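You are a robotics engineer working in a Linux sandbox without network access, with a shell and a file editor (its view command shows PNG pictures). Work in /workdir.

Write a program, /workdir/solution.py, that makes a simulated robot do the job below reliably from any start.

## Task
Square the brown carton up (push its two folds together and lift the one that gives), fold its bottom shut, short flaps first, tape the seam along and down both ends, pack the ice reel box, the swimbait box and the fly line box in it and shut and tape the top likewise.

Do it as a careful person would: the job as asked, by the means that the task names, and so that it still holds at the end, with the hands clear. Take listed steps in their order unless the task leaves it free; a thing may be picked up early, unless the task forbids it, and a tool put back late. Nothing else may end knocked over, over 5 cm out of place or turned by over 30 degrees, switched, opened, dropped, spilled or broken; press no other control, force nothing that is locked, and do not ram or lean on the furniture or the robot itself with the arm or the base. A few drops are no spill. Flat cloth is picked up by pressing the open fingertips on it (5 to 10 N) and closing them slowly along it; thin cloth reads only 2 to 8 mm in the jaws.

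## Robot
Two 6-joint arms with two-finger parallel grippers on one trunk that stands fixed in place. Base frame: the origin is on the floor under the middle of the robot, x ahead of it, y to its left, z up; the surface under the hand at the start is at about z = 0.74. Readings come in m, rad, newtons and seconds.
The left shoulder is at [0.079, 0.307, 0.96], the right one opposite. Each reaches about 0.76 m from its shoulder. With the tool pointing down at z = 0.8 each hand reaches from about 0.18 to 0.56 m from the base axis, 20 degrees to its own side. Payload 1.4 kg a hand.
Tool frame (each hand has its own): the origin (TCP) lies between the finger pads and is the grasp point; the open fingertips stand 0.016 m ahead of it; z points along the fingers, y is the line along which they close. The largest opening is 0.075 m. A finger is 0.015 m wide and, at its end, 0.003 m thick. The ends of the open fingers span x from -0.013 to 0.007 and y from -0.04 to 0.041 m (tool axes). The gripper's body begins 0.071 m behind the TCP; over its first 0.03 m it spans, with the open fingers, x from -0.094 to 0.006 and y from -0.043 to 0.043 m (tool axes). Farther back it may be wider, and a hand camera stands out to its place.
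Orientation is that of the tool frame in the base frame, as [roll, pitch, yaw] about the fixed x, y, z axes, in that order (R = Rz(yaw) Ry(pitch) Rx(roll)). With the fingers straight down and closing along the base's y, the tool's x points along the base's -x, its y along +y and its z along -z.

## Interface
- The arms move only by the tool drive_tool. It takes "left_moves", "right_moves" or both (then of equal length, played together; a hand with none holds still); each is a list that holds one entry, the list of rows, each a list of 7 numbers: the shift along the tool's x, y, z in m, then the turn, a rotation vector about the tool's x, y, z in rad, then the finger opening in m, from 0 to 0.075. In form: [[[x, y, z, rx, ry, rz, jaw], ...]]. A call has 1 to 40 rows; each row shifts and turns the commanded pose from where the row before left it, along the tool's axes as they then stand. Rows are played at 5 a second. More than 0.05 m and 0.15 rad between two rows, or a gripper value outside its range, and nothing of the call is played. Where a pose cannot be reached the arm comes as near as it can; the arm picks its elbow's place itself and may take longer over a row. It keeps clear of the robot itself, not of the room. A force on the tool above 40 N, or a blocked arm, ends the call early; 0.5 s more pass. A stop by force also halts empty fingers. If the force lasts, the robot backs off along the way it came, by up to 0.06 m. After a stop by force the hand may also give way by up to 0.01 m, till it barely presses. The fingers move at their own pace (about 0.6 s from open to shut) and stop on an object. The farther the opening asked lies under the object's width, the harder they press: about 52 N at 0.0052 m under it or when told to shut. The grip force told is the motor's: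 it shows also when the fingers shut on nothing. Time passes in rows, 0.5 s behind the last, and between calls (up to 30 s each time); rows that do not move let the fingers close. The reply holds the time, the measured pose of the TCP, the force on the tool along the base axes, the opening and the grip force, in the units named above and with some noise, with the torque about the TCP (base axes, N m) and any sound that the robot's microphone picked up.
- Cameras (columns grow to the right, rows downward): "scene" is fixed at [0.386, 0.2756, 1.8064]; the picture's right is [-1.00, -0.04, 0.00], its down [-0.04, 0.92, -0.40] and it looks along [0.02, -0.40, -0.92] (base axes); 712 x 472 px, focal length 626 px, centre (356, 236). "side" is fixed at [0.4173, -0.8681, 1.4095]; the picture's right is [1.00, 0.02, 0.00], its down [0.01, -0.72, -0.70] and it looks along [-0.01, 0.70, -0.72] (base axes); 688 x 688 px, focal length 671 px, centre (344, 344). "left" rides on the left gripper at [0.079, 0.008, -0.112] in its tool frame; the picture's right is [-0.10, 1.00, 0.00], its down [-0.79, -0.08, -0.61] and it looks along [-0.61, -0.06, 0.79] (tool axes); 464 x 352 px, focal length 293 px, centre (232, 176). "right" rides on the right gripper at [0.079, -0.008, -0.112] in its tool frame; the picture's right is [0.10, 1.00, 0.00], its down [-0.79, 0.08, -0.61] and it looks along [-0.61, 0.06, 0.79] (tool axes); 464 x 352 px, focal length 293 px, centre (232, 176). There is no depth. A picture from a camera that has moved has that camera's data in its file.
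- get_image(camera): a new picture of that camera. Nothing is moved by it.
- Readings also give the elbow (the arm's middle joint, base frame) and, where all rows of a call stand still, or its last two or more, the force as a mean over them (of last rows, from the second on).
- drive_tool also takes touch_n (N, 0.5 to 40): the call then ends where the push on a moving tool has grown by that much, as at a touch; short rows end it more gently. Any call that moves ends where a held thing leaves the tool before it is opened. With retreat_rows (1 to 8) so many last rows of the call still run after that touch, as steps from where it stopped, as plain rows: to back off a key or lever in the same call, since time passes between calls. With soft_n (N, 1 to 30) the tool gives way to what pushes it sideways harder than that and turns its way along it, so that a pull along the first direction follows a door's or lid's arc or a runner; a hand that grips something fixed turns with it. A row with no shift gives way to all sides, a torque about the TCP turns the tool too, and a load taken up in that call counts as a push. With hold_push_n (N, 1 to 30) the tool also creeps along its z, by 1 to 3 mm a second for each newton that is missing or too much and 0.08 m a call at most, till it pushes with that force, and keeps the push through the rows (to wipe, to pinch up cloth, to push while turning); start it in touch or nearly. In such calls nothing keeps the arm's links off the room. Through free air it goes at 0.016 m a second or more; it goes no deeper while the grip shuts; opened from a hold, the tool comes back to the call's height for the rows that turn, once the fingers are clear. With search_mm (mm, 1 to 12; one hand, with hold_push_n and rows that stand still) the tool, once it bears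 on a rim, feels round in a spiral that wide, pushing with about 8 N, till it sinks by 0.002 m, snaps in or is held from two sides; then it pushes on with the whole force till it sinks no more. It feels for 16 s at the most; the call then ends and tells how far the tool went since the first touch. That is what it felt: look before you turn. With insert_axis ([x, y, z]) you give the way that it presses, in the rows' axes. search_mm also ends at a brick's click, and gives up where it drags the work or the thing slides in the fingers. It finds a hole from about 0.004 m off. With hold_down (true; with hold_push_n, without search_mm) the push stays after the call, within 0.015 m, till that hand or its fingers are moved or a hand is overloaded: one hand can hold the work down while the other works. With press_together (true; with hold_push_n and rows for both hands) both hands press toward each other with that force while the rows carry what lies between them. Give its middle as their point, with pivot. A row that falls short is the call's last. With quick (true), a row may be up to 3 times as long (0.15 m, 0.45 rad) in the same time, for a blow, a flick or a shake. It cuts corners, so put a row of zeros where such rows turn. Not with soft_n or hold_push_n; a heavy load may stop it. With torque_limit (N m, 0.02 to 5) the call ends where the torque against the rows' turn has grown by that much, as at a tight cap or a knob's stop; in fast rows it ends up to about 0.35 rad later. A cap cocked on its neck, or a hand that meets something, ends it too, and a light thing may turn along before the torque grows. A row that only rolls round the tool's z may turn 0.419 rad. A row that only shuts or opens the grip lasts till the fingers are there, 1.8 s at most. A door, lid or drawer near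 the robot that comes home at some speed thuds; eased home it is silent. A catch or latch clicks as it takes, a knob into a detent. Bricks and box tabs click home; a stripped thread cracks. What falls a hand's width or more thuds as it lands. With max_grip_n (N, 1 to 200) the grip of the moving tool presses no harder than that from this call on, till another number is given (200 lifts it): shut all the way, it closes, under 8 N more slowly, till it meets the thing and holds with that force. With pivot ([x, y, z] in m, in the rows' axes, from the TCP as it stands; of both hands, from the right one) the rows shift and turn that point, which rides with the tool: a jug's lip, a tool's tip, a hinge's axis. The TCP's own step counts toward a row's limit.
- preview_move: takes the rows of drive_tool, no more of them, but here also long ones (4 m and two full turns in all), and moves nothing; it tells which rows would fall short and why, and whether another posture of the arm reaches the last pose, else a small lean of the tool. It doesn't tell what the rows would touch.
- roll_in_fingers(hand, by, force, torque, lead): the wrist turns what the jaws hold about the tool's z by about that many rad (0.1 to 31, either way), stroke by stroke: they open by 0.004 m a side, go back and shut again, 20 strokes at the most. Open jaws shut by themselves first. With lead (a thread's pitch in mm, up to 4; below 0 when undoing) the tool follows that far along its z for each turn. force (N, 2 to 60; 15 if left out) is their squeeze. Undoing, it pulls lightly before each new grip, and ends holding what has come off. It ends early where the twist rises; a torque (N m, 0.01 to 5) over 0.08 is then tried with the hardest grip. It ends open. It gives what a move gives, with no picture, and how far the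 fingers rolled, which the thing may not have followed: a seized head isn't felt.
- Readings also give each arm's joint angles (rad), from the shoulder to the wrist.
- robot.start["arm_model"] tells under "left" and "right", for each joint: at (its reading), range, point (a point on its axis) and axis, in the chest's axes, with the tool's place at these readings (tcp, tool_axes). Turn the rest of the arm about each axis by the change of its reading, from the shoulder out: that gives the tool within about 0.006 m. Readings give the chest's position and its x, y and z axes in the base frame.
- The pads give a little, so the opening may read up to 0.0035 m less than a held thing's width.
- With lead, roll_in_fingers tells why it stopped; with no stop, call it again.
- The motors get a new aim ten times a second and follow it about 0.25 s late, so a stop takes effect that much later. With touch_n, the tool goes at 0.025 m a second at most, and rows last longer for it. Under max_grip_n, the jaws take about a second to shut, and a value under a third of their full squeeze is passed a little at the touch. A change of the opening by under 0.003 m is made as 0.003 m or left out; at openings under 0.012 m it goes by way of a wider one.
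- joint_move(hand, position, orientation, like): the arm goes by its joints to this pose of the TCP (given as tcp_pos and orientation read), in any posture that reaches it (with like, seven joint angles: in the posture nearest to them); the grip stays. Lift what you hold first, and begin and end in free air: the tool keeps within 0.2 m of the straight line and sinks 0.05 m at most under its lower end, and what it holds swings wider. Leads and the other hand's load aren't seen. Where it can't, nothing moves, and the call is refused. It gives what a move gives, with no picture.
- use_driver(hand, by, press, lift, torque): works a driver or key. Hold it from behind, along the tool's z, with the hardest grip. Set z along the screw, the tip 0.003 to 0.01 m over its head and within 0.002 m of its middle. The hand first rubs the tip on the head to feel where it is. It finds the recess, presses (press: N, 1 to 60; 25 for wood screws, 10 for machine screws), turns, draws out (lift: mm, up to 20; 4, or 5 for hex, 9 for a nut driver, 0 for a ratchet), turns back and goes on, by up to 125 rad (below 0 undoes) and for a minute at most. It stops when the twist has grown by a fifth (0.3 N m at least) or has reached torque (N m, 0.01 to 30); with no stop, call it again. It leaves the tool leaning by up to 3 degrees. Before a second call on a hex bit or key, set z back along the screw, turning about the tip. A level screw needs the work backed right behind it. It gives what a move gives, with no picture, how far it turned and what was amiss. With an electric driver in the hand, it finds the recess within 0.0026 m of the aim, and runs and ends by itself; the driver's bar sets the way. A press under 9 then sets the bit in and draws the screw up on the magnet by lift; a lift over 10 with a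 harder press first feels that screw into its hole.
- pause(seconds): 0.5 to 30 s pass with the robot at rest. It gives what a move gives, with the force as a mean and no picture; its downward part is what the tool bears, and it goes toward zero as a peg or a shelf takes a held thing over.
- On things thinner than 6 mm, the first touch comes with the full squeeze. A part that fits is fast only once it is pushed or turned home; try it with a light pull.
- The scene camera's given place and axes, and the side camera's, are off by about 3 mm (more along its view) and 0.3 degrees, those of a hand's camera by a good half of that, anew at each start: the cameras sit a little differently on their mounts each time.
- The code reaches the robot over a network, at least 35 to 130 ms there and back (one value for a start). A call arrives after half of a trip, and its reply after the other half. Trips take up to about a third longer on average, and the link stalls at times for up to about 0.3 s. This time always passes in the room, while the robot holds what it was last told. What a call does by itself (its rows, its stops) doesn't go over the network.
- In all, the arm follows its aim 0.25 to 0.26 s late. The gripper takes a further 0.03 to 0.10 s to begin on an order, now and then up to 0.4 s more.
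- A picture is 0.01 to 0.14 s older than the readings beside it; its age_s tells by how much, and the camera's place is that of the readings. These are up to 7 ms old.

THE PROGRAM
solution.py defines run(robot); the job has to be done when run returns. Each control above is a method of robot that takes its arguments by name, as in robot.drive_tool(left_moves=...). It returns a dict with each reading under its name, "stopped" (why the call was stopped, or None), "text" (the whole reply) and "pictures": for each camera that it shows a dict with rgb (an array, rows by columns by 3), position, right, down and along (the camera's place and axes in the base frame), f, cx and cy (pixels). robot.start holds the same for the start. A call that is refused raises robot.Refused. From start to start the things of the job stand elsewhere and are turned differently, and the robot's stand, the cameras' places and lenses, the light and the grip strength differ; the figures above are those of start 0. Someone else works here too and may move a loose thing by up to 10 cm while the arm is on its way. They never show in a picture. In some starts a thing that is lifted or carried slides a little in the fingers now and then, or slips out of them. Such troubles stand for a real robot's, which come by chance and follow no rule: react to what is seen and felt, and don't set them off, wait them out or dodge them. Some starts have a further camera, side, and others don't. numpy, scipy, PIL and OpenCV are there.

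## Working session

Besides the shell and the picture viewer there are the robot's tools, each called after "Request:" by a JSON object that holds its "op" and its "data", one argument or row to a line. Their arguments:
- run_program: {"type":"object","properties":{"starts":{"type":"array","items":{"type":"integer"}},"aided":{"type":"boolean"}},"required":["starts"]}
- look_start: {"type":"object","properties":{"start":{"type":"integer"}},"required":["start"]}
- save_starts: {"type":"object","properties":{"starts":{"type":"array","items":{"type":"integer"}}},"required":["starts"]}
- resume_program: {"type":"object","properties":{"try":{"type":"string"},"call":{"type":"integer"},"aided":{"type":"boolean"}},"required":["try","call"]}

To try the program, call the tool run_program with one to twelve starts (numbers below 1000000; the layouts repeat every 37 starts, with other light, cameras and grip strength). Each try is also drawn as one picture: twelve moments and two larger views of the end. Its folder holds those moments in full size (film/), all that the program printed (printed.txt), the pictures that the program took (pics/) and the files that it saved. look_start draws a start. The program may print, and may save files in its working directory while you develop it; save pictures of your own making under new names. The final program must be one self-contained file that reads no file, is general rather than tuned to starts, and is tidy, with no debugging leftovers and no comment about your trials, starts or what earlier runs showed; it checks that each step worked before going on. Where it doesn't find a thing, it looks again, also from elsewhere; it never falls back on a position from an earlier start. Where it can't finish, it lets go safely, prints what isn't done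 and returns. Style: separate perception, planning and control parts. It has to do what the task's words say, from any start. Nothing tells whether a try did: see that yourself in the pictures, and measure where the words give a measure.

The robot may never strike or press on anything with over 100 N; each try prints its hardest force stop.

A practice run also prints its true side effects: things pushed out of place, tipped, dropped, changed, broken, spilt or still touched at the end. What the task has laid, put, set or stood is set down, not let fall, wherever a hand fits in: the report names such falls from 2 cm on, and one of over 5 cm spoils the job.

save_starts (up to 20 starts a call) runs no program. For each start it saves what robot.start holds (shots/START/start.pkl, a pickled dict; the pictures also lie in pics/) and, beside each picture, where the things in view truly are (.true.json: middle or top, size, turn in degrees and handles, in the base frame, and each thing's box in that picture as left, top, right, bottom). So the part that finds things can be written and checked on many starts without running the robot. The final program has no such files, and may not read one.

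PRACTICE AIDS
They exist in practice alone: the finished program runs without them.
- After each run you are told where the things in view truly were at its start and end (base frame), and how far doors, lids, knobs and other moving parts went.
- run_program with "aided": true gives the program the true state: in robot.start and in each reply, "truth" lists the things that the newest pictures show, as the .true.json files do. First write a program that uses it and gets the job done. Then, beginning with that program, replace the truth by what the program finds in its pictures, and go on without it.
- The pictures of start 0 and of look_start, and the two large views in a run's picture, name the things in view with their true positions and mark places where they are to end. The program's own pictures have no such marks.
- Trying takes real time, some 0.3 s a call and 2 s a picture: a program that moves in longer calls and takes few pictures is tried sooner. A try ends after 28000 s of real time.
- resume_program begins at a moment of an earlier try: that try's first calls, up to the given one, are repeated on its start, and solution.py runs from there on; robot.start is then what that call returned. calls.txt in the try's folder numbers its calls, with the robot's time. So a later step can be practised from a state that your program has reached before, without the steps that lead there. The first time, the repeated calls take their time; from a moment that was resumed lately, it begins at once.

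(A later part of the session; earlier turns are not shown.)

Request:
{"op": "run_program", "data": {
  "starts": [18,21,22,23,24,25,26,27],
  "aided": true
}}

```text
start 18: the program ran to its end; ended at 1519 s after 812 calls; force stops 0; side effects: none; picture: runs/089_start18/film.png
truly, at the start (base frame, m): brown carton middle [0.49, 0.066, 0.742], turned -106.0 degrees; ice reel box middle [0.317, 0.181, 0.76], turned -147.0 degrees; brown carton inside top [0.447, 0.079, 0.818], turned -106.0 degrees; swimbait box middle [0.49, 0.278, 0.755], turned -155.0 degrees; fly line box middle [0.635, 0.219, 0.757], turned -172.0 degrees; brown carton back bottom flap middle [0.364, -0.054, 0.751], turned to 0.0 degrees (shut 90.0, open 0.0); brown carton right bottom flap middle [0.359, -0.089, 0.744], turned to -0.0 degrees (shut 90.0, open 0.0); brown carton back wall middle [0.45, -0.078, 0.751], turned to 178.0 degrees (shut 90.0, open 0.0); brown carton front bottom flap middle [0.405, 0.09, 0.742], turned to 0.0 degrees (shut 90.0, open 0.0); brown carton left bottom flap middle [0.418, 0.123, 0.748], turned to 0.0 degrees (shut 90.0, open 0.0); brown carton back top flap middle [0.535, -0.102, 0.751], turned to 0.0 degrees (shut 90.0, open 0.0); brown carton left wall middle [0.5, 0.1, 0.748], turned to 2.0 degrees (shut 90.0, open 0.0); brown carton front top flap middle [0.576, 0.043, 0.742], turned to 0.0 degrees (shut 90.0, open 0.0); brown carton left top flap middle [0.582, 0.077, 0.748], turned to 0.0 degrees (shut 90.0, open 0.0)
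truly, at the end (base frame, m): brown carton middle [0.474, -0.123, 0.792], turned -39.0 degrees; brown carton back wall middle [0.383, -0.246, 0.792], turned to 92.6 degrees (shut 90.0, open 0.0); brown carton back top flap middle [0.407, -0.217, 0.843], turned to 90.3 degrees (shut 90.0, open 0.0); red tape gun middle [0.466, -0.396, 0.769], turned 10.0 degrees; brown carton right top flap middle [0.485, -0.232, 0.839], turned to 90.1 degrees (shut 90.0, open 0.0); brown carton left top flap middle [0.372, -0.137, 0.839], turned to 90.0 degrees (shut 90.0, open 0.0); brown carton right wall middle [0.516, -0.254, 0.792], turned to 87.4 degrees (shut 90.0, open 0.0); brown carton front top flap middle [0.45, -0.152, 0.843], turned to 90.3 degrees (shut 90.0, open 0.0); brown carton left wall middle [0.341, -0.115, 0.792], turned to 87.4 degrees (shut 90.0, open 0.0)
truly, parts that move: brown carton back bottom flap turns from 90 (shut) to 0 (open) degrees: 0 at the start, 0 to 90.3 on the way, 90 at the end; brown carton right bottom flap turns from 90 (shut) to 0 (open) degrees: -0 at the start, -0 to 146.3 on the way, 89.7 at the end; brown carton back wall turns from 90 (shut) to 0 (open) degrees: 178 at the start, 45 to 178 on the way, 92.6 at the end; brown carton front bottom flap turns from 90 (shut) to 0 (open) degrees: 0 at the start, -0.9 to 90.3 on the way, 90 at the end; brown carton left bottom flap turns from 90 (shut) to 0 (open) degrees: 0 at the start, -5.4 to 146.1 on the way, 89.7 at the end; brown carton back top flap turns from 90 (shut) to 0 (open) degrees: 0 at the start, -1.7 to 90.3 on the way, 90.3 at the end; brown carton left wall turns from 90 (shut) to 0 (open) degrees: 2 at the start, 2 to 135 on the way, 87.4 at the end; brown carton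 front top flap turns from 90 (shut) to 0 (open) degrees: 0 at the start, 0 to 90.3 on the way, 90.3 at the end
end call 812 t=1519 real=2166 w87 b 90? 90? 90? 90 t 90 90 90 90 @0.474,-0.123,0.792 y-39 t90

start 21: the program ran to its end; ended at 1258 s after 732 calls; force stops 0; side effects: none; picture: runs/089_start21/film.png
truly, at the start (base frame, m): ice reel box middle [0.36, 0.138, 0.76], turned -50.0 degrees; brown carton inside top [0.33, -0.198, 0.818], turned -78.0 degrees; swimbait box middle [0.523, 0.118, 0.755], turned -87.0 degrees; fly line box middle [0.596, -0.004, 0.757], turned 175.0 degrees; brown carton front bottom flap middle [0.287, -0.207, 0.742], turned to 0.0 degrees (shut 90.0, open 0.0); brown carton left bottom flap middle [0.283, -0.172, 0.748], turned to 0.0 degrees (shut 90.0, open 0.0); brown carton left wall middle [0.366, -0.154, 0.748], turned to 2.0 degrees (shut 90.0, open 0.0); brown carton back bottom flap middle [0.318, -0.354, 0.751], turned to 0.0 degrees (shut 90.0, open 0.0); brown carton back wall middle [0.405, -0.335, 0.751], turned to 178.0 degrees (shut 90.0, open 0.0); brown carton left top flap middle [0.45, -0.137, 0.748], turned to 0.0 degrees (shut 90.0, open 0.0); brown carton front top flap middle [0.461, -0.17, 0.742], turned to 0.0 degrees (shut 90.0, open 0.0); brown carton right bottom flap middle [0.329, -0.387, 0.744], turned to -0.0 degrees (shut 90.0, open 0.0); brown carton right wall middle [0.412, -0.37, 0.744], turned to 2.0 degrees (shut 90.0, open 0.0); brown carton back top flap middle [0.492, -0.317, 0.751], turned to 0.0 degrees (shut 90.0, open 0.0); brown carton right top flap middle [0.495, -0.352, 0.744], turned to -0.0 degrees (shut 90.0, open 0.0); red tape gun middle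 [0.464, -0.546, 0.769], turned 10.0 degrees
truly, at the end (base frame, m): brown carton middle [0.477, -0.123, 0.792], turned -43.0 degrees; brown carton back top flap middle [0.403, -0.212, 0.843], turned to 90.3 degrees (shut 90.0, open 0.0); brown carton right top flap middle [0.48, -0.233, 0.839], turned to 90.1 degrees (shut 90.0, open 0.0); brown carton back wall middle [0.377, -0.24, 0.792], turned to 92.6 degrees (shut 90.0, open 0.0); brown carton left top flap middle [0.374, -0.131, 0.839], turned to 90.3 degrees (shut 90.0, open 0.0); brown carton front top flap middle [0.451, -0.151, 0.843], turned to 90.3 degrees (shut 90.0, open 0.0); brown carton right wall middle [0.509, -0.258, 0.792], turned to 87.4 degrees (shut 90.0, open 0.0); brown carton left wall middle [0.345, -0.106, 0.792], turned to 87.4 degrees (shut 90.0, open 0.0); brown carton back bottom flap middle [0.403, -0.212, 0.742], turned to 90.0 degrees (shut 90.0, open 0.0); red tape gun middle [0.469, -0.548, 0.769], turned 10.0 degrees
truly, parts that move: brown carton front bottom flap turns from 90 (shut) to 0 (open) degrees: 0 at the start, 0 to 90.3 on the way, 90 at the end; brown carton left bottom flap turns from 90 (shut) to 0 (open) degrees: 0 at the start, -5.4 to 149.4 on the way, 89.7 at the end; brown carton left wall turns from 90 (shut) to 0 (open) degrees: 2 at the start, 2 to 135 on the way, 87.4 at the end; brown carton back bottom flap turns from 90 (shut) to 0 (open) degrees: 0 at the start, 0 to 90.3 on the way, 90 at the end; brown carton back wall turns from 90 (shut) to 0 (open) degrees: 178 at the start, 45 to 178 on the way, 92.6 at the end; brown carton left top flap turns from 90 (shut) to 0 (open) degrees: 0 at the start, 0 to 146.7 on the way, 90.3 at the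 end; brown carton front top flap turns from 90 (shut) to 0 (open) degrees: 0 at the start, 0 to 90.3 on the way, 90.3 at the end; brown carton right bottom flap turns from 90 (shut) to 0 (open) degrees: -0 at the start, -0.3 to 146.6 on the way, 89.7 at the end
end call 732 t=1258 real=1719 w87 b 90? 90? 90? 90 t 90 90 90 90 @0.477,-0.123,0.792 y-43 t90

start 22: the program ran to its end; ended at 1174 s after 665 calls; force stops 0; side effects: none; picture: runs/089_start22/film.png
truly, at the start (base frame, m): brown carton middle [0.387, -0.055, 0.742], turned -68.0 degrees; ice reel box middle [0.411, 0.157, 0.76], turned -82.0 degrees; brown carton inside top [0.345, -0.072, 0.818], turned -68.0 degrees; swimbait box middle [0.596, 0.135, 0.755], turned -114.0 degrees; fly line box middle [0.534, 0.308, 0.757], turned -68.0 degrees; brown carton back bottom flap middle [0.359, -0.227, 0.751], turned to 0.0 degrees (shut 90.0, open 0.0); brown carton back wall middle [0.442, -0.195, 0.751], turned to 178.0 degrees (shut 90.0, open 0.0); brown carton right bottom flap middle [0.376, -0.259, 0.744], turned to -0.0 degrees (shut 90.0, open 0.0); brown carton front bottom flap middle [0.304, -0.088, 0.742], turned to 0.0 degrees (shut 90.0, open 0.0); brown carton right wall middle [0.455, -0.228, 0.744], turned to 2.0 degrees (shut 90.0, open 0.0); brown carton left bottom flap middle [0.295, -0.054, 0.748], turned to 0.0 degrees (shut 90.0, open 0.0); brown carton left wall middle [0.374, -0.023, 0.748], turned to 2.0 degrees (shut 90.0, open 0.0); brown carton back top flap middle [0.525, -0.162, 0.751], turned to 0.0 degrees (shut 90.0, open 0.0); brown carton right top flap middle [0.534, -0.196, 0.744], turned to -0.0 degrees (shut 90.0, open 0.0);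 brown carton front top flap middle [0.47, -0.023, 0.742], turned to 0.0 degrees (shut 90.0, open 0.0); brown carton left top flap middle [0.453, 0.009, 0.748], turned to 0.0 degrees (shut 90.0, open 0.0)
truly, at the end (base frame, m): brown carton middle [0.469, -0.123, 0.792], turned -40.0 degrees; brown carton back top flap middle [0.4, -0.216, 0.843], turned to 90.3 degrees (shut 90.0, open 0.0); red tape gun middle [0.417, -0.447, 0.769], turned 10.0 degrees; brown carton back wall middle [0.376, -0.245, 0.792], turned to 92.6 degrees (shut 90.0, open 0.0); brown carton right top flap middle [0.478, -0.232, 0.839], turned to 90.1 degrees (shut 90.0, open 0.0); brown carton left top flap middle [0.366, -0.135, 0.839], turned to 90.3 degrees (shut 90.0, open 0.0); brown carton front top flap middle [0.444, -0.152, 0.843], turned to 90.3 degrees (shut 90.0, open 0.0); brown carton right wall middle [0.508, -0.255, 0.792], turned to 87.4 degrees (shut 90.0, open 0.0)
truly, parts that move: brown carton back bottom flap turns from 90 (shut) to 0 (open) degrees: 0 at the start, 0 to 90.3 on the way, 90 at the end; brown carton back wall turns from 90 (shut) to 0 (open) degrees: 178 at the start, 45 to 178 on the way, 92.6 at the end; brown carton right bottom flap turns from 90 (shut) to 0 (open) degrees: -0 at the start, -0 to 148.2 on the way, 89.7 at the end; brown carton front bottom flap turns from 90 (shut) to 0 (open) degrees: 0 at the start, 0 to 90.3 on the way, 90 at the end; brown carton right wall turns from 90 (shut) to 0 (open) degrees: 2 at the start, 2 to 135 on the way, 87.4 at the end; brown carton left bottom flap turns from 90 (shut) to 0 (open) degrees: 0 at the start, -5.2 to 147.5 on the way, 89.7 at the end; brown carton left wall turns from 90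 (shut) to 0 (open) degrees: 2 at the start, 2 to 135 on the way, 87.4 at the end; brown carton back top flap turns from 90 (shut) to 0 (open) degrees: 0 at the start, -1.4 to 90.3 on the way, 90.3 at the end
end call 665 t=1174 real=1637 w87 b 90? 90? 90? 90? t 90 90 90 90 @0.469,-0.123,0.792 y-40 t90

start 23: the program ran to its end; ended at 1303 s after 769 calls; force stops 1, the hardest at 40 N; side effects: none; picture: runs/089_start23/film.png
truly, at the start (base frame, m): brown carton middle [0.44, -0.095, 0.742], turned -90.0 degrees; ice reel box middle [0.359, 0.189, 0.76], turned 97.0 degrees; brown carton inside top [0.395, -0.095, 0.818], turned -90.0 degrees; swimbait box middle [0.571, 0.227, 0.755], turned -9.0 degrees; fly line box middle [0.593, 0.119, 0.757], turned 122.0 degrees; brown carton left bottom flap middle [0.355, -0.06, 0.748], turned to 0.0 degrees (shut 90.0, open 0.0); brown carton front bottom flap middle [0.351, -0.095, 0.742], turned to 0.0 degrees (shut 90.0, open 0.0); brown carton left wall middle [0.44, -0.06, 0.748], turned to 2.0 degrees (shut 90.0, open 0.0); brown carton back bottom flap middle [0.351, -0.245, 0.751], turned to 0.0 degrees (shut 90.0, open 0.0); brown carton back wall middle [0.44, -0.245, 0.751], turned to 178.0 degrees (shut 90.0, open 0.0); brown carton right bottom flap middle [0.355, -0.28, 0.744], turned to -0.0 degrees (shut 90.0, open 0.0); brown carton left top flap middle [0.525, -0.06, 0.748], turned to 0.0 degrees (shut 90.0, open 0.0); brown carton front top flap middle [0.529, -0.095, 0.742], turned to 0.0 degrees (shut 90.0, open 0.0); brown carton right wall middle [0.44, -0.28, 0.744], turned to 2.0 degrees (shut 90.0, open 0.0); brown carton back top flap middle [0.529, -0.245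, 0.751], turned to 0.0 degrees (shut 90.0, open 0.0); brown carton right top flap middle [0.525, -0.28, 0.744], turned to -0.0 degrees (shut 90.0, open 0.0)
truly, at the end (base frame, m): brown carton middle [0.465, -0.118, 0.792], turned -40.0 degrees; brown carton back wall middle [0.37, -0.239, 0.792], turned to 92.6 degrees (shut 90.0, open 0.0); brown carton back top flap middle [0.395, -0.21, 0.843], turned to 90.3 degrees (shut 90.0, open 0.0)
truly, parts that move: brown carton left bottom flap turns from 90 (shut) to 0 (open) degrees: 0 at the start, -5.2 to 150.3 on the way, 89.7 at the end; brown carton front bottom flap turns from 90 (shut) to 0 (open) degrees: 0 at the start, 0 to 90.3 on the way, 90 at the end; brown carton left wall turns from 90 (shut) to 0 (open) degrees: 2 at the start, 2 to 135 on the way, 87.4 at the end; brown carton back bottom flap turns from 90 (shut) to 0 (open) degrees: 0 at the start, 0 to 90.3 on the way, 90 at the end; brown carton back wall turns from 90 (shut) to 0 (open) degrees: 178 at the start, 45 to 178 on the way, 92.6 at the end; brown carton right bottom flap turns from 90 (shut) to 0 (open) degrees: -0 at the start, -0 to 147.2 on the way, 89.7 at the end; brown carton left top flap turns from 90 (shut) to 0 (open) degrees: 0 at the start, 0 to 148.5 on the way, 90.2 at the end; brown carton front top flap turns from 90 (shut) to 0 (open) degrees: 0 at the start, 0 to 90.3 on the way, 90.3 at the end
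trying again: stopped in row 17 (right hand): the force on the tool passed its limit at 40 N (the readings are from after the stop); the commanded pose is now the measured one
trying again: the tape gun has slipped out of the fingers
trying again: the brown carton is not where it was
trying again: the fly line box has slipped out of the fingers
end call 769 t=1303 real=1766 w87? b 90? 90? 90? 90? t 90? 90? 90? 90 @0.465,-0.118,0.792 y-40 t90

start 24: the program ran to its end; ended at 844 s after 479 calls; force stops 0; side effects: none; picture: runs/089_start24/film.png
truly, at the start (base frame, m): brown carton middle [0.405, -0.07, 0.742], turned -98.0 degrees; ice reel box middle [0.431, 0.128, 0.76], turned 173.0 degrees; brown carton inside top [0.361, -0.063, 0.818], turned -98.0 degrees; swimbait box middle [0.524, 0.296, 0.755], turned 167.0 degrees; fly line box middle [0.589, 0.112, 0.757], turned -52.0 degrees; brown carton back bottom flap middle [0.295, -0.205, 0.751], turned to 0.0 degrees (shut 90.0, open 0.0); brown carton back wall middle [0.383, -0.218, 0.751], turned to 178.0 degrees (shut 90.0, open 0.0); brown carton front bottom flap middle [0.317, -0.057, 0.742], turned to 0.0 degrees (shut 90.0, open 0.0); brown carton left bottom flap middle [0.326, -0.023, 0.748], turned to 0.0 degrees (shut 90.0, open 0.0); brown carton left wall middle [0.41, -0.035, 0.748], turned to 2.0 degrees (shut 90.0, open 0.0); brown carton back top flap middle [0.471, -0.231, 0.751], turned to 0.0 degrees (shut 90.0, open 0.0); brown carton front top flap middle [0.493, -0.083, 0.742], turned to 0.0 degrees (shut 90.0, open 0.0); brown carton left top flap middle [0.494, -0.047, 0.748], turned to 0.0 degrees (shut 90.0, open 0.0); red tape gun middle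 [0.464, -0.446, 0.769], turned 10.0 degrees
truly, at the end (base frame, m): brown carton middle [0.418, 0.139, 0.792], turned -44.0 degrees; ice reel box middle [0.39, 0.241, 0.76], turned 143.0 degrees; brown carton inside top [0.364, 0.084, 0.748], turned -44.0 degrees; swimbait box middle [0.524, 0.296, 0.755], turned 167.0 degrees; fly line box middle [0.366, 0.348, 0.757], turned 9.0 degrees; brown carton right top flap middle [0.446, 0.005, 0.877], turned to -0.6 degrees (shut 90.0, open 0.0); brown carton back top flap middle [0.313, 0.026, 0.881], turned to -0.5 degrees (shut 90.0, open 0.0); brown carton front top flap middle [0.418, 0.139, 0.881], turned to 1.0 degrees (shut 90.0, open 0.0); brown carton right wall middle [0.446, 0.005, 0.792], turned to 88.4 degrees (shut 90.0, open 0.0); brown carton back wall middle [0.314, 0.027, 0.792], turned to 91.6 degrees (shut 90.0, open 0.0); brown carton left top flap middle [0.286, 0.161, 0.877], turned to -0.0 degrees (shut 90.0, open 0.0); brown carton right bottom flap middle [0.418, 0.031, 0.746], turned to 90.0 degrees (shut 90.0, open 0.0); brown carton back bottom flap middle [0.34, 0.054, 0.742], turned to 90.3 degrees (shut 90.0, open 0.0); brown carton front bottom flap middle [0.391, 0.112, 0.742], turned to 90.3 degrees (shut 90.0, open 0.0); brown carton left wall middle [0.286, 0.161, 0.792], turned to 88.4 degrees (shut 90.0, open 0.0); brown carton left bottom flap middle [0.314, 0.135, 0.746], turned to 90.0 degrees (shut 90.0, open 0.0)
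truly, parts that move: brown carton back bottom flap turns from 90 (shut) to 0 (open) degrees: 0 at the start, 0 to 90.4 on the way, 90.3 at the end; brown carton back wall turns from 90 (shut) to 0 (open) degrees: 178 at the start, 45 to 178 on the way, 91.6 at the end; brown carton front bottom flap turns from 90 (shut) to 0 (open) degrees: 0 at the start, 0 to 90.3 on the way, 90.3 at the end; brown carton left bottom flap turns from 90 (shut) to 0 (open) degrees: 0 at the start, -5.5 to 144.3 on the way, 90 at the end; brown carton left wall turns from 90 (shut) to 0 (open) degrees: 2 at the start, 2 to 135 on the way, 88.4 at the end; brown carton back top flap turns from 90 (shut) to 0 (open) degrees: 0 at the start, -1 to 2.9 on the way, -0.5 at the end; brown carton front top flap turns from 90 (shut) to 0 (open) degrees: 0 at the start, 0 to 3.8 on the way, 1 at the end; brown carton left top flap turns from 90 (shut) to 0 (open) degrees: 0 at the start, 0 to 0 on the way, -0 at the end
FAILED 9 packing the ice reel box Stuck('too many attempts have failed') achieve:2614<pack:2996<run:3199

start 25: the program ran to its end; ended at 1199 s after 654 calls; force stops 0; side effects: none; picture: runs/089_start25/film.png
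truly, at the start (base frame, m): brown carton middle [0.331, -0.094, 0.742], turned -71.0 degrees; ice reel box middle [0.379, 0.107, 0.76], turned -167.0 degrees; brown carton inside top [0.288, -0.109, 0.818], turned -71.0 degrees; swimbait box middle [0.554, 0.142, 0.755], turned 85.0 degrees; fly line box middle [0.411, 0.234, 0.757], turned -142.0 degrees; brown carton back wall middle [0.379, -0.236, 0.751], turned to 178.0 degrees (shut 90.0, open 0.0); brown carton back top flap middle [0.463, -0.207, 0.751], turned to 0.0 degrees (shut 90.0, open 0.0); brown carton back bottom flap middle [0.295, -0.265, 0.751], turned to 0.0 degrees (shut 90.0, open 0.0); brown carton left wall middle [0.319, -0.061, 0.748], turned to 2.0 degrees (shut 90.0, open 0.0); brown carton front top flap middle [0.415, -0.065, 0.742], turned to 0.0 degrees (shut 90.0, open 0.0); brown carton front bottom flap middle [0.247, -0.123, 0.742], turned to 0.0 degrees (shut 90.0, open 0.0); brown carton left top flap middle [0.399, -0.033, 0.748], turned to 0.0 degrees (shut 90.0, open 0.0); brown carton left bottom flap middle [0.239, -0.089, 0.748], turned to 0.0 degrees (shut 90.0, open 0.0); red tape gun middle [0.414, -0.496, 0.769], turned 10.0 degrees; carton leaflet middle [0.763, -0.113, 0.873], turned -96.0 degrees
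truly, at the end (base frame, m): brown carton middle [0.462, -0.124, 0.792], turned -40.0 degrees; brown carton inside top [0.412, -0.182, 0.748], turned -40.0 degrees; red tape gun middle [0.402, -0.51, 0.769], turned 28.0 degrees; brown carton back wall middle [0.367, -0.245, 0.792], turned to 92.6 degrees (shut 90.0, open 0.0); brown carton back top flap middle [0.392, -0.216, 0.843], turned to 90.3 degrees (shut 90.0, open 0.0); brown carton right top flap middle [0.47, -0.233, 0.839], turned to 90.1 degrees (shut 90.0, open 0.0); brown carton right wall middle [0.5, -0.257, 0.792], turned to 87.4 degrees (shut 90.0, open 0.0); brown carton left top flap middle [0.36, -0.135, 0.839], turned to 90.3 degrees (shut 90.0, open 0.0); brown carton front top flap middle [0.437, -0.153, 0.843], turned to 90.3 degrees (shut 90.0, open 0.0); brown carton left wall middle [0.329, -0.112, 0.792], turned to 87.4 degrees (shut 90.0, open 0.0); brown carton front bottom flap middle [0.437, -0.153, 0.742], turned to 90.0 degrees (shut 90.0, open 0.0)
truly, parts that move: brown carton back wall turns from 90 (shut) to 0 (open) degrees: 178 at the start, 45 to 178 on the way, 92.6 at the end; brown carton back top flap turns from 90 (shut) to 0 (open) degrees: 0 at the start, -1.2 to 90.4 on the way, 90.3 at the end; brown carton back bottom flap turns from 90 (shut) to 0 (open) degrees: 0 at the start, 0 to 90.3 on the way, 90 at the end; brown carton left wall turns from 90 (shut) to 0 (open) degrees: 2 at the start, 2 to 135 on the way, 87.4 at the end; brown carton front top flap turns from 90 (shut) to 0 (open) degrees: 0 at the start, 0 to 90.3 on the way, 90.3 at the end; brown carton front bottom flap turns from 90 (shut) to 0 (open) degrees: 0 at the start, 0 to 90.3 on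 the way, 90 at the end; brown carton left top flap turns from 90 (shut) to 0 (open) degrees: 0 at the start, 0 to 149.2 on the way, 90.3 at the end; brown carton left bottom flap turns from 90 (shut) to 0 (open) degrees: 0 at the start, -5.3 to 148.4 on the way, 89.7 at the end
end call 654 t=1199 real=1648 w87 b 90? 90? 90 90 t 90 90 90 90 @0.462,-0.124,0.792 y-40 t90

start 26: the program ran to its end; ended at 1226 s after 683 calls; force stops 0; side effects: none; picture: runs/089_start26/film.png
truly, at the start (base frame, m): brown carton middle [0.41, -0.18, 0.742], turned -101.0 degrees; ice reel box middle [0.309, 0.175, 0.76], turned 73.0 degrees; brown carton inside top [0.366, -0.171, 0.818], turned -101.0 degrees; swimbait box middle [0.257, -0.04, 0.755], turned -105.0 degrees; fly line box middle [0.534, 0.068, 0.757], turned 28.0 degrees; brown carton back bottom flap middle [0.294, -0.31, 0.751], turned to 0.0 degrees (shut 90.0, open 0.0); brown carton front bottom flap middle [0.322, -0.163, 0.742], turned to 0.0 degrees (shut 90.0, open 0.0); brown carton back wall middle [0.381, -0.327, 0.751], turned to 178.0 degrees (shut 90.0, open 0.0); brown carton left bottom flap middle [0.333, -0.129, 0.748], turned to 0.0 degrees (shut 90.0, open 0.0); brown carton right bottom flap middle [0.291, -0.345, 0.744], turned to -0.0 degrees (shut 90.0, open 0.0); brown carton left wall middle [0.416, -0.145, 0.748], turned to 2.0 degrees (shut 90.0, open 0.0); brown carton right wall middle [0.374, -0.362, 0.744], turned to 2.0 degrees (shut 90.0, open 0.0); brown carton back top flap middle [0.468, -0.344, 0.751], turned to 0.0 degrees (shut 90.0, open 0.0); brown carton front top flap middle [0.497, -0.197, 0.742], turned to 0.0 degrees (shut 90.0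, open 0.0); brown carton left top flap middle [0.5, -0.162, 0.748], turned to 0.0 degrees (shut 90.0, open 0.0); brown carton right top flap middle [0.458, -0.378, 0.744], turned to -0.0 degrees (shut 90.0, open 0.0)
truly, at the end (base frame, m): brown carton middle [0.477, -0.123, 0.792], turned -45.0 degrees; red tape gun middle [0.367, -0.599, 0.769], turned 12.0 degrees; brown carton back wall middle [0.374, -0.237, 0.792], turned to 92.4 degrees (shut 90.0, open 0.0); brown carton back top flap middle [0.401, -0.21, 0.843], turned to 90.3 degrees (shut 90.0, open 0.0)
truly, parts that move: brown carton back bottom flap turns from 90 (shut) to 0 (open) degrees: 0 at the start, 0 to 90.3 on the way, 90 at the end; brown carton front bottom flap turns from 90 (shut) to 0 (open) degrees: 0 at the start, 0 to 90.3 on the way, 90 at the end; brown carton back wall turns from 90 (shut) to 0 (open) degrees: 178 at the start, 45 to 178 on the way, 92.4 at the end; brown carton left bottom flap turns from 90 (shut) to 0 (open) degrees: 0 at the start, -5.3 to 149.8 on the way, 89.7 at the end; brown carton right bottom flap turns from 90 (shut) to 0 (open) degrees: -0 at the start, -0 to 146.5 on the way, 89.7 at the end; brown carton left wall turns from 90 (shut) to 0 (open) degrees: 2 at the start, 2 to 135 on the way, 87.6 at the end; brown carton right wall turns from 90 (shut) to 0 (open) degrees: 2 at the start, 2 to 135 on the way, 87.6 at the end; brown carton back top flap turns from 90 (shut) to 0 (open) degrees: 0 at the start, -1 to 90.3 on the way, 90.3 at the end
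end call 683 t=1226 real=1657 w88? b 90? 90? 90? 90? t 90? 90? 90? 90 @0.477,-0.123,0.792 y-45 t90

start 27: the program ran to its end; ended at 1173 s after 665 calls; force stops 0; side effects: none; picture: runs/089_start27/film.png
truly, at the start (base frame, m): brown carton middle [0.353, -0.176, 0.742], turned -71.0 degrees; ice reel box middle [0.3, 0.076, 0.76], turned 117.0 degrees; brown carton inside top [0.311, -0.191, 0.818], turned -71.0 degrees; swimbait box middle [0.458, 0.057, 0.755], turned 52.0 degrees; fly line box middle [0.409, 0.209, 0.757], turned -147.0 degrees; brown carton left wall middle [0.341, -0.143, 0.748], turned to 2.0 degrees (shut 90.0, open 0.0); brown carton left bottom flap middle [0.261, -0.171, 0.748], turned to 0.0 degrees (shut 90.0, open 0.0); brown carton front bottom flap middle [0.269, -0.205, 0.742], turned to 0.0 degrees (shut 90.0, open 0.0); brown carton back wall middle [0.403, -0.317, 0.751], turned to 178.0 degrees (shut 90.0, open 0.0); brown carton left top flap middle [0.421, -0.114, 0.748], turned to 0.0 degrees (shut 90.0, open 0.0); brown carton back bottom flap middle [0.319, -0.347, 0.751], turned to 0.0 degrees (shut 90.0, open 0.0); brown carton front top flap middle [0.437, -0.146, 0.742], turned to 0.0 degrees (shut 90.0, open 0.0); brown carton right wall middle [0.414, -0.351, 0.744], turned to 2.0 degrees (shut 90.0, open 0.0); brown carton back top flap middle [0.486, -0.288, 0.751], turned to 0.0 degrees (shut 90.0, open 0.0); brown carton right bottom flap middle [0.334, -0.379, 0.744], turned to -0.0 degrees (shut 90.0, open 0.0); brown carton right top flap middle [0.494, -0.322, 0.744], turned to -0.0 degrees (shut 90.0, open 0.0)
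truly, at the end (base frame, m): brown carton middle [0.476, -0.128, 0.792], turned -45.0 degrees; brown carton back top flap middle [0.399, -0.214, 0.843], turned to 90.3 degrees (shut 90.0, open 0.0); red tape gun middle [0.415, -0.548, 0.769], turned 11.0 degrees; brown carton back wall middle [0.372, -0.241, 0.792], turned to 92.6 degrees (shut 90.0, open 0.0); brown carton right top flap middle [0.475, -0.238, 0.839], turned to 90.1 degrees (shut 90.0, open 0.0); brown carton right wall middle [0.503, -0.264, 0.792], turned to 87.4 degrees (shut 90.0, open 0.0); brown carton left top flap middle [0.373, -0.131, 0.839], turned to 90.3 degrees (shut 90.0, open 0.0); brown carton front top flap middle [0.449, -0.155, 0.843], turned to 90.3 degrees (shut 90.0, open 0.0); brown carton back bottom flap middle [0.399, -0.214, 0.742], turned to 90.0 degrees (shut 90.0, open 0.0); brown carton left wall middle [0.345, -0.105, 0.792], turned to 87.4 degrees (shut 90.0, open 0.0)
truly, parts that move: brown carton left wall turns from 90 (shut) to 0 (open) degrees: 2 at the start, 2 to 135 on the way, 87.4 at the end; brown carton left bottom flap turns from 90 (shut) to 0 (open) degrees: 0 at the start, -5.3 to 149 on the way, 89.7 at the end; brown carton front bottom flap turns from 90 (shut) to 0 (open) degrees: 0 at the start, 0 to 90.3 on the way, 90 at the end; brown carton back wall turns from 90 (shut) to 0 (open) degrees: 178 at the start, 45 to 178 on the way, 92.6 at the end; brown carton left top flap turns from 90 (shut) to 0 (open) degrees: 0 at the start, 0 to 149 on the way, 90.3 at the end; brown carton back bottom flap turns from 90 (shut) to 0 (open) degrees: 0 at the start, 0 to 90.3 on the way, 90 at the end; brown carton front top flap turns from 90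 (shut) to 0 (open) degrees: 0 at the start, 0 to 90.4 on the way, 90.3 at the end; brown carton right wall turns from 90 (shut) to 0 (open) degrees: 2 at the start, 2 to 135 on the way, 87.4 at the end
end call 665 t=1173 real=1646 w87 b 90? 90? 90? 90 t 90 90 90 90 @0.476,-0.128,0.792 y-45 t90
```

```bash
cd /workdir && awk '/===== 9/{f=1} f' runs/089_start24/log.txt | grep -v "travel\|   fit" | sed 's/ w8. b .* @/ @/' | cut -c1-190 | head -48
```

```text
[411 744s] ===== 9 packing the ice reel box real=1009
[415 753s] LOC ice reel box (0.412,0.222,0.760,143) ['sc', 'si', 'le'] err[-3.8  0.5  0. ] +0.2d tilt0 
[416 757s]    MOVED ice reel box [0.416, 0.222, 0.76] 143.0 -> [0.39, 0.241, 0.76] 143.0 0
[416 757s] pull:2690 | l[0.428 0.208 0.821] e[ 0. -3. -0.] 0.5d F[ 1.  1. -1.] g0 @0.418,0.139,0.792 y-44 t90
[423 761s] LOC ice reel box (0.389,0.243,0.760,142) ['le', 'sc', 'si'] err[-0.9  2.3  0. ] -0.8d tilt0 
[428 770s] LOC ice reel box (0.388,0.241,0.760,142) ['sc', 'si', 'le'] err[-1.8 -0.   0. ] -0.9d tilt0 
[429 775s] pull:2690 | l[0.425 0.243 0.825] e[ 0.  0. -1.] 0.4d F[ 1.  0. -1.] g0 @0.418,0.139,0.792 y-44 t90
[435 778s]    find ice reel box 80 90 0.89 3
[435 778s] LOC ice reel box (0.389,0.241,0.760,142) ['le', 'sc', 'si'] err[-1.   0.4  0. ] -0.8d tilt0 
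[439 788s] LOC ice reel box (0.387,0.241,0.760,143) ['sc', 'si', 'le'] err[-2.8  0.1  0. ] +0.5d tilt0 
[440 792s] pull:2690 | l[0.422 0.245 0.824] e[ 0.  0. -2.] 0.2d F[ 1. -0. -1.] g0 @0.418,0.139,0.792 y-44 t90
[446 795s]    find ice reel box 84 95 0.88 3
[446 795s] LOC ice reel box (0.389,0.244,0.760,142) ['le', 'sc', 'si'] err[-1.4  2.5  0. ] -1.2d tilt0 
[450 803s] LOC ice reel box (0.389,0.241,0.760,142) ['sc', 'si', 'le'] err[-1.5  0.5  0. ] -1.0d tilt0 
[451 808s] pull:2690 | l[0.427 0.242 0.824] e[ 2. -1. -2.] 0.4d F[-0.  0. -1.] g0 @0.418,0.139,0.792 y-44 t90
[457 811s]    find ice reel box 69 82 0.84 3
[457 811s] LOC ice reel box (0.389,0.242,0.760,142) ['le', 'sc', 'si'] err[-1.4  0.7  0. ] -0.7d tilt0 
[461 820s] LOC ice reel box (0.387,0.241,0.760,144) ['sc', 'si', 'le'] err[-2.8  0.2  0. ] +0.6d tilt0 
[462 825s] pull:2690 | l[0.422 0.245 0.825] e[ 1. -0. -1.] 0.5d F[ 0.  0. -1.] g0 @0.418,0.139,0.792 y-44 t90
[468 827s]    find ice reel box 81 94 0.86 3
[468 827s] LOC ice reel box (0.389,0.243,0.760,142) ['le', 'sc', 'si'] err[-1.2  2.2  0. ] -1.3d tilt0 
[472 835s] LOC ice reel box (0.389,0.241,0.760,142) ['sc', 'si', 'le'] err[-1.4  0.3  0. ] -0.9d tilt0 
[473 840s] pull:2690 | l[0.428 0.242 0.826] e[ 3. -0. -0.] 0.5d F[-0.  0. -0.] g0 @0.418,0.139,0.792 y-44 t90
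[479 844s]    find ice reel box 78 88 0.89 3
[479 844s] LOC ice reel box (0.389,0.241,0.760,142) ['le', 'sc', 'si'] err[-1.   0.5  0. ] -0.8d tilt0 
PRINT FAILED 9 packing the ice reel box Stuck('too many attempts have failed') achieve:2614<pack:2996<run:3199
```

```bash
cd /workdir && grep -B9 -A3 "PRINT trying again: stopped" runs/089_start23/log.txt | grep -v "   fit" | cut -c1-260; grep "=====" runs/089_start18/log.txt | cut -c1-60 | paste - - -
```

```text
[79 140s] approach:2646>travel | l[0.46  0.073 0.789] e[-0.  1.  1.] 0.5d F[-1.  1.  0.] g0 
[80 142s] approach:2646>travel | r[ 0.35  -0.3    0.803] e[ 1. -1.  0.] 0.5d F[-1. -0.  0.] g75 
[84 142s] LOC brown carton (0.401,-0.134,0.746,-107) ['sc', 'si', 'le', 'ri'] err[-2.   0.2 -0.2] +0.2d lean-88.0 up[0. 0. 0. 0.]  w2 b 0 -0 0 0 t 0 -0 0 0 @0.424,-0.062,0.742 y-107 t0
[85 145s] square:2741 | l[0.458 0.073 0.748] e[-1.  1.  1.] 0.3d F[-1.  0.  0.] g0 f1:table-7 | r[ 0.347 -0.3    0.766] e[-1. -1.  5.] 0.4d F[ 0. -0. 11.] g75 f0:table-2 w2 b 0 -0 0 0 t 0 -0 0 0 @0.424,-0.062,0.742 y-107 t0
[87 155s] square:2744 | l[0.454 0.064 0.746] e[-3. -2. 13.] 2.5d F[ 1.  4. 12.] g0 f2:lw-1 f0:table-9 | r[ 0.394 -0.138  0.919] e[-4. -6. -0.] 1.5d F[-1. -2.  0.] g75 f1:bw-1 f1:rw-2 w87 b 0 -0 0 0 t 0 -0 0 0 @0.426,-0.053,0.743 y-106 t1
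[88 156s] square:2745 | r[ 0.398 -0.124  0.918] e[ 3. 17. 22.] 6.1d F[ 0.  0. 25.] g74 f1:rw-2 w95 b 0 -0 0 0 t 0 -0 0 0 @0.426,-0.053,0.743 y-106 t1
[89 158s] square:2746 | l[0.478 0.14  0.867] e[-1.  0. -1.] 0.4d F[-2.  0.  0.] g0 w96 b 0 -0 0 0 t 0 -0 0 0 @0.426,-0.053,0.742 y-106 t0
[90 163s]    ! ['stopped in row 17 (right hand): the force on the tool passed its limit at 40 N (the readings are from after the stop); the commanded pose is now the measured one']
PRINT trying again: stopped in row 17 (right hand): the force on the tool passed its limit at 40 N (the readings are from after the stop); the commanded pose is now the measured one
[91 163s] withdraw:2378 | l[0.481 0.148 0.863] e[ 0. -0. -0.] 0.1d F[1. 0. 0.] g0 f1:lw-1 f1:bw-5 | r[ 0.419 -0.035  0.869] e[ 0.  0. -0.] 0.0d F[-1. -1.  3.] g75 f0:bw-0 f0:rw-5 w135 b -0 0 0 0 t -0 0 0 0 @0.422,-0.067,0.742 y-107 t0
[92 166s] clear_hands:2627>travel | l[0.29  0.397 1.12 ] e[-1.  0. -0.] 0.4d F[0. 1. 1.] g0 
[93 170s] clear_hands:2627>travel | r[ 0.133 -0.487  1.038] e[ 0. -0. -2.] 0.5d F[1. 1. 0.] g75 
[1 1s] ===== 0 finding the things real=1	[33 76s] ===== 1 making room real=94	[50 100s] ===== 2 laying the carton straight real=127
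[62 117s] ===== 3 squaring the carton up real=146	[88 173s] ===== 4 standing the carton bottom up real=219	[109 213s] ===== 5 folding the bottom's short flaps real=265
[215 392s] ===== 6 folding the bottom's long flaps real=490	[252 467s] ===== 7 taping the bottom real=580	[476 914s] ===== 8 turning the carton over real=1385
[524 995s] ===== 9 packing the ice reel box real=1486	[547 1032s] ===== 10 packing the fly line box real=1527	[582 1085s] ===== 11 packing the swimbait box real=1595
[603 1117s] ===== 12 folding the top's short flaps real=1631	[694 1293s] ===== 13 folding the top's long flaps real=1844	[732 1365s] ===== 14 taping the top real=1937
[794 1496s] ===== 15 putting the tape gun back real=2142		
```

```bash
cd /workdir && cat src/46_plan_items.py
```

```text
# ----------------------------------------------------------------------------------------------
# Planning: picking boxes up, setting them aside and packing them
# ----------------------------------------------------------------------------------------------

HOVER, HOOK_DEPTH = 0.055, 0.013
FLOOR, SNUG = -0.045, 0.07
BOX_HANDY, GUN_HANDY = vec(0.38, 0.26, TABLE), vec(0.4, -0.48, TABLE)
# The ends of the carton stay free, so that the short flaps can be creased deep into it.
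PACKING = {"ice reel box": upright(0.031 * Y, 0), "fly line box": upright(-0.032 * Y, 0), "swimbait box": upright(0 * Y, SHUT)}


def width_in(box, grip):
    return 2 * np.abs(grip[:3, 1]) @ box.solids[0].half


def box_grips(box):
    """Tool poses in a box's frame that take it by two upright faces, and how much speaks against each."""
    half, up = box.solids[0].half, np.rint(box.frame[2, :3])
    tilt, camera, along = grid(np.arange(-60, 61, 5) * DEG, vec(-1, 1), vec(-0.6, -0.3, 0, 0.3, 0.6))
    grips, costs = [], []
    for closing in np.eye(3):
        if closing @ up == 0 and closing @ half < 0.03:
            length = cross(up, closing)
            axes = tool_axes(swung(-up, length, tilt), camera[:, None] * swung(length, up, tilt))
            spots = along[:, None] * length * half + (np.abs(up) @ half - 0.023) * up
            grips.append(placed(TIP, axes, spots))
            costs.append(0.12 * np.abs(along) + 0.03 * np.abs(tilt))
    return np.concatenate(grips), np.concatenate(costs)


def picks(scene, name, hand):
    """The grips with which a hand can take a box where it lies, and their worth."""
    box = scene.things[name]
    grips, costs = box_grips(box)
    tools = box.frame @ grips
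    score = worth(hand, [tools, shifted(tools, HOVER * Z)], OPEN, scene.blocks(name), slack=0.004)
    balls = arm_balls(hand, tools, OPEN)
    room = np.minimum(clearance(balls[:, PALM], [TABLE_BLOCK] + box.blocks()), clearance(balls, [scene.carton.hull()]) - 0.005)
    score = np.minimum(score, PER_METRE * room)
    keep = (score > LEAST) & (clearance(balls, [TABLE_BLOCK]) > 0.002)
    return grips[keep], score[keep], costs[keep]


def parking_spots(scene, name, keep_free, count=72):
    """Poses for a box in easy reach of the left hand, away from other things and from some blocks."""
    box = scene.things[name]
    frames = scattered(box.frame, spots_in((0.24, 0.62), (0.1, 0.45), 0.025), np.arange(0, 360, 30) * DEG)
    rim = apply(frames, box.solids[0].rim(0, 0.03))
    points = with_radii(rim, np.zeros(rim.shape[1]))
    room = np.min([clearance(points, scene.blocks(name)) - 0.03, clearance(points, keep_free),
                   scene.inland(rim).min(axis=1) - 0.015], axis=0)
    reach = np.linalg.norm(frames[:, :2, 3] - ARM_BASE["left"][:2], axis=1)
    score = 2 * np.minimum(room, 0.02) - np.maximum(np.abs(reach - 0.33) - 0.07, 0) - 0.15 * gap(frames, box.frame)[0]
    order = np.argsort(-score)
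    return frames[order[room[order] > min(0, max(room.max() - 0.005, -0.01))][:count]]


def plan_transfer(scene, name, goals):
    """A hand, its grip on a box and one of the goals, for a move across the table."""
    plans = []
    for hand in HANDS:
        grips, first, costs = picks(scene, name, hand)
        for rank, goal in enumerate(goals if len(grips) else ()):
            tools = goal @ grips
            score = worth(hand, [tools, shifted(tools, HOVER * Z)], OPEN, scene.blocks(name), score=first)
            rating = np.where(score > LEAST, 1 + np.minimum(score, 0.25) - costs - 0.0005 * rank, 0)
            plans.append((rating.max(), hand, grips[rating.argmax()], goal))
    return plans[best(vec(0, *[plan[0] for plan in plans]), "move the " + name) - 1][1:]


def slide_gains(scene, name, ways):
    """How much it helps to slide a thing by each of these shifts, in view of what it would run into."""
    thing = scene.things[name]
    rim = np.vstack([block.rim(0, 0.03) for block in thing.solids])
    swept = np.concatenate([apply(shifted(thing.frame, share * ways), rim) for share in (0.3, 0.6, 1)], axis=1)
    room = np.minimum(clearance(with_radii(swept, np.zeros(swept.shape[1])), scene.blocks(name) + TRUNK),
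                      scene.inland(swept).min(axis=1))
    middles = thing.frame[:2, 3] + ways[:, :2]
    return 10 * np.minimum(room, 0.015) - np.linalg.norm(middles - (GUN_HANDY if name == GUN else BOX_HANDY)[:2], axis=1)


def plan_hook(scene, name):
    """A stroke in which slanting fingers reach over the far edge of a box and draw it nearer; and the box's shift."""
    box, blocks, leanings = scene.things[name], scene.blocks(name) + [TABLE_BLOCK], attitudes(range(20, 61, 10), 20)
    faces = np.vstack([np.eye(3), -np.eye(3)])
    face, length = grid(np.flatnonzero(np.abs(faces @ box.frame[2, :3]) < 0.5), vec(0.04, 0.07, 0.11))
    normals = faces[face] @ box.frame[:3, :3].T
    gains = slide_gains(scene, name, -(length[:, None] + 0.01) * normals)

    def hook(choice):
        hand, k = choice
        edge = apply(box.frame, (faces[face[k]] + np.rint(box.frame[2, :3])) * box.solids[0].half) - HOOK_DEPTH * Z
        pick, behind = grid(np.flatnonzero((leanings[:, :, 2] @ normals[k] > 0.2) & (leanings[:, 2, 0] < 0.25)),
                            vec(0.02, 0.03, 0.04))
        first = placed(TIP, leanings[pick], edge + behind[:, None] * normals[k])
        last = placed(TIP, leanings[pick], edge - (length[k] - 0.015) * normals[k])
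        tools = np.array([shifted(first, 0.04 * Z), first, last, shifted(last, 0.01 * normals[k] + 0.04 * Z)])
        score = worth(hand, tools, 0, blocks, score=PER_METRE * clearance(arm_balls(hand, first, 0), box.blocks()))
        rating = np.minimum(score, 0.2) - 0.1 * np.abs(leanings[pick, :, 2] @ cross(Z, normals[k])) - behind
        chosen = best(np.where(score > LEAST, 1 + rating, 0), "reach behind the " + name)
        return rating[chosen] + 4 * gains[k], Stroke(hand, tools[:, chosen]), -length[k] * normals[k]

    staying = slide_gains(scene, name, np.zeros((1, 3)))[0]
    return best_plan(hook, itertools.product(HANDS, some(np.flatnonzero(gains > staying + 0.01), f"to draw the {name} to")))[1:]


def plan_pull(scene, name):
    """A stroke that draws a thing from beyond a good grip's reach toward where it is handy; and the thing's shift.

    Where the fingers cannot get behind the thing, they press on its top.
    """
    if name in ITEMS:
        with contextlib.suppress(NoWay):
            return plan_hook(scene, name)
    top = scene.things[name].blocks()[-1].frame[:3, 3] * (1, 1, 2) - TABLE * Z
    length, turn = grid(vec(0.05, 0.08, 0.12), np.arange(0, 360, 15) * DEG)
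    ways, axes = length[:, None] * swung(X, Y, turn), attitudes(range(0, 61, 10), 20)
    gains, blocks = slide_gains(scene, name, ways), scene.blocks(name) + [TABLE_BLOCK]

    def pull(choice):
        hand, k = choice
        spots = top - (0.012 * unit(ways[k]) if name in ITEMS else 0) + np.linspace(0, 1, 4)[:, None] * ways[k]
        score = worth(hand, [placed(TIP, axes, spot) for spot in (spots[0] + 0.03 * Z, spots[0], spots[-1])], 0, blocks)
        score -= 0.5 * np.maximum(np.abs(axes[:, 2, 0]) - 0.45, 0)
        stroke = pressed_along(hand, axes[best(score, "reach the " + name)], spots, 10 if name == GUN else 4)
        return min(score.max(), 0.2) + 4 * gains[k], stroke, ways[k]

    return best_plan(pull, itertools.product(HANDS, np.argsort(-gains)[:6]))[1:]


def backed(board, depth):
    """A board made thicker on its outer face, so that it cannot pass between the balls that stand for a hand."""
    return Block(board.frame @ pose(depth / 2 * Z), 2 * board.half + depth * Z)


def packing_ways(carton, box, level):
    """Ways for a box from over the carton down to its place, by moment and candidate, and how much speaks against each.

    The hand fills the carton nearly from end to end, so the box may lean, dip and shift a little to suit it.
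    """
    spot = PACKING[box.name]
    lean, half_turn, dip, shift = grid(np.sign(spot[1, 3]) * vec(8, 12, 16)[:3 if spot[1, 3] else 1] * DEG, vec(0, np.pi),
                                       np.linspace(-10, 10, 9) * DEG, np.linspace(-0.008, 0.008, 5))
    up = np.rint(box.frame[2, :3])
    length = Y if up[0] else X
    axes = (rot(lean[:, None] * X) @ spot[:3, :3] @ rot(dip[:, None] * Y) @ rot(half_turn[:, None] * Z)
            @ np.array([length, cross(up, length), up]))
    heights = level - (axes[:, 2] @ box.corners().T).min(axis=1)
    goals = pose(apply(spot, shift[:, None] * X) + heights[:, None] * Z, axes)
    over = (crease(Y)[2] + FLAP + 0.015 - level) * Z - 0.5 * spot[1, 3] * Y
    ways = np.array([shifted(goals, rise) for rise in (over, over / 2 + 0.0275 * Z, 0.055 * Z, 0.025 * Z, 0 * Z)])
    return carton.frame @ ways, 0.1 * np.abs(lean) + 0.25 * np.abs(dip) + 2 * np.abs(shift)


def plan_packing(scene, name, level, held=None):
    """The worth, the hand, its grip on a box, and the box's way down to a level in the carton.

    Held is the hand and the grip, if the box has been taken already.
    """
    carton, box, plans = scene.carton, scene.things[name], []
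    blocks = scene.blocks(CARTON, *ITEMS) + [backed(board, 0.02) for board in carton.blocks()]
    ways, against = packing_ways(carton, box, level)
    for hand in held[:1] if held else HANDS:
        grips, first, costs = (held[1][None], vec(AMPLE), vec(0)) if held else picks(scene, name, hand)
        way, grip = np.nonzero(np.abs((ways[-1, :, None] @ grips)[..., 2, 0]) < 0.25)
        if len(way):
            tools = ways[::-1, way] @ grips[grip]
            score = worth(hand, tools, width_in(box, grips[0]) + 0.006, blocks, slack=0.005 if held else 0.001)
            rating = 2 * np.minimum(score, 0.2) + 0.2 * np.minimum(first[grip], 0.2) - 0.2 * costs[grip] - against[way]
            k = np.argmax(rating + (score > (LEAST if held else SNUG)))
            plans.append((score[k] * (held is not None or score[k] > SNUG), hand, grips[grip[k]], ways[:, way[k]]))
    return plans[best(vec(0, *[plan[0] for plan in plans]), "pack the " + name) - 1]


def packing_stands(scene, name, level):
    """Poses on the table from which a box can be packed, for one that cannot be from where it lies."""
    box = scene.things[name]
    spots = (spot for spot in parking_spots(scene, name, [scene.carton.hull()], 240)[::5]
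             if planned_worth(plan_packing, scene.having(at(box, spot)), name, level))
    return list(itertools.islice(spots, 8))
```

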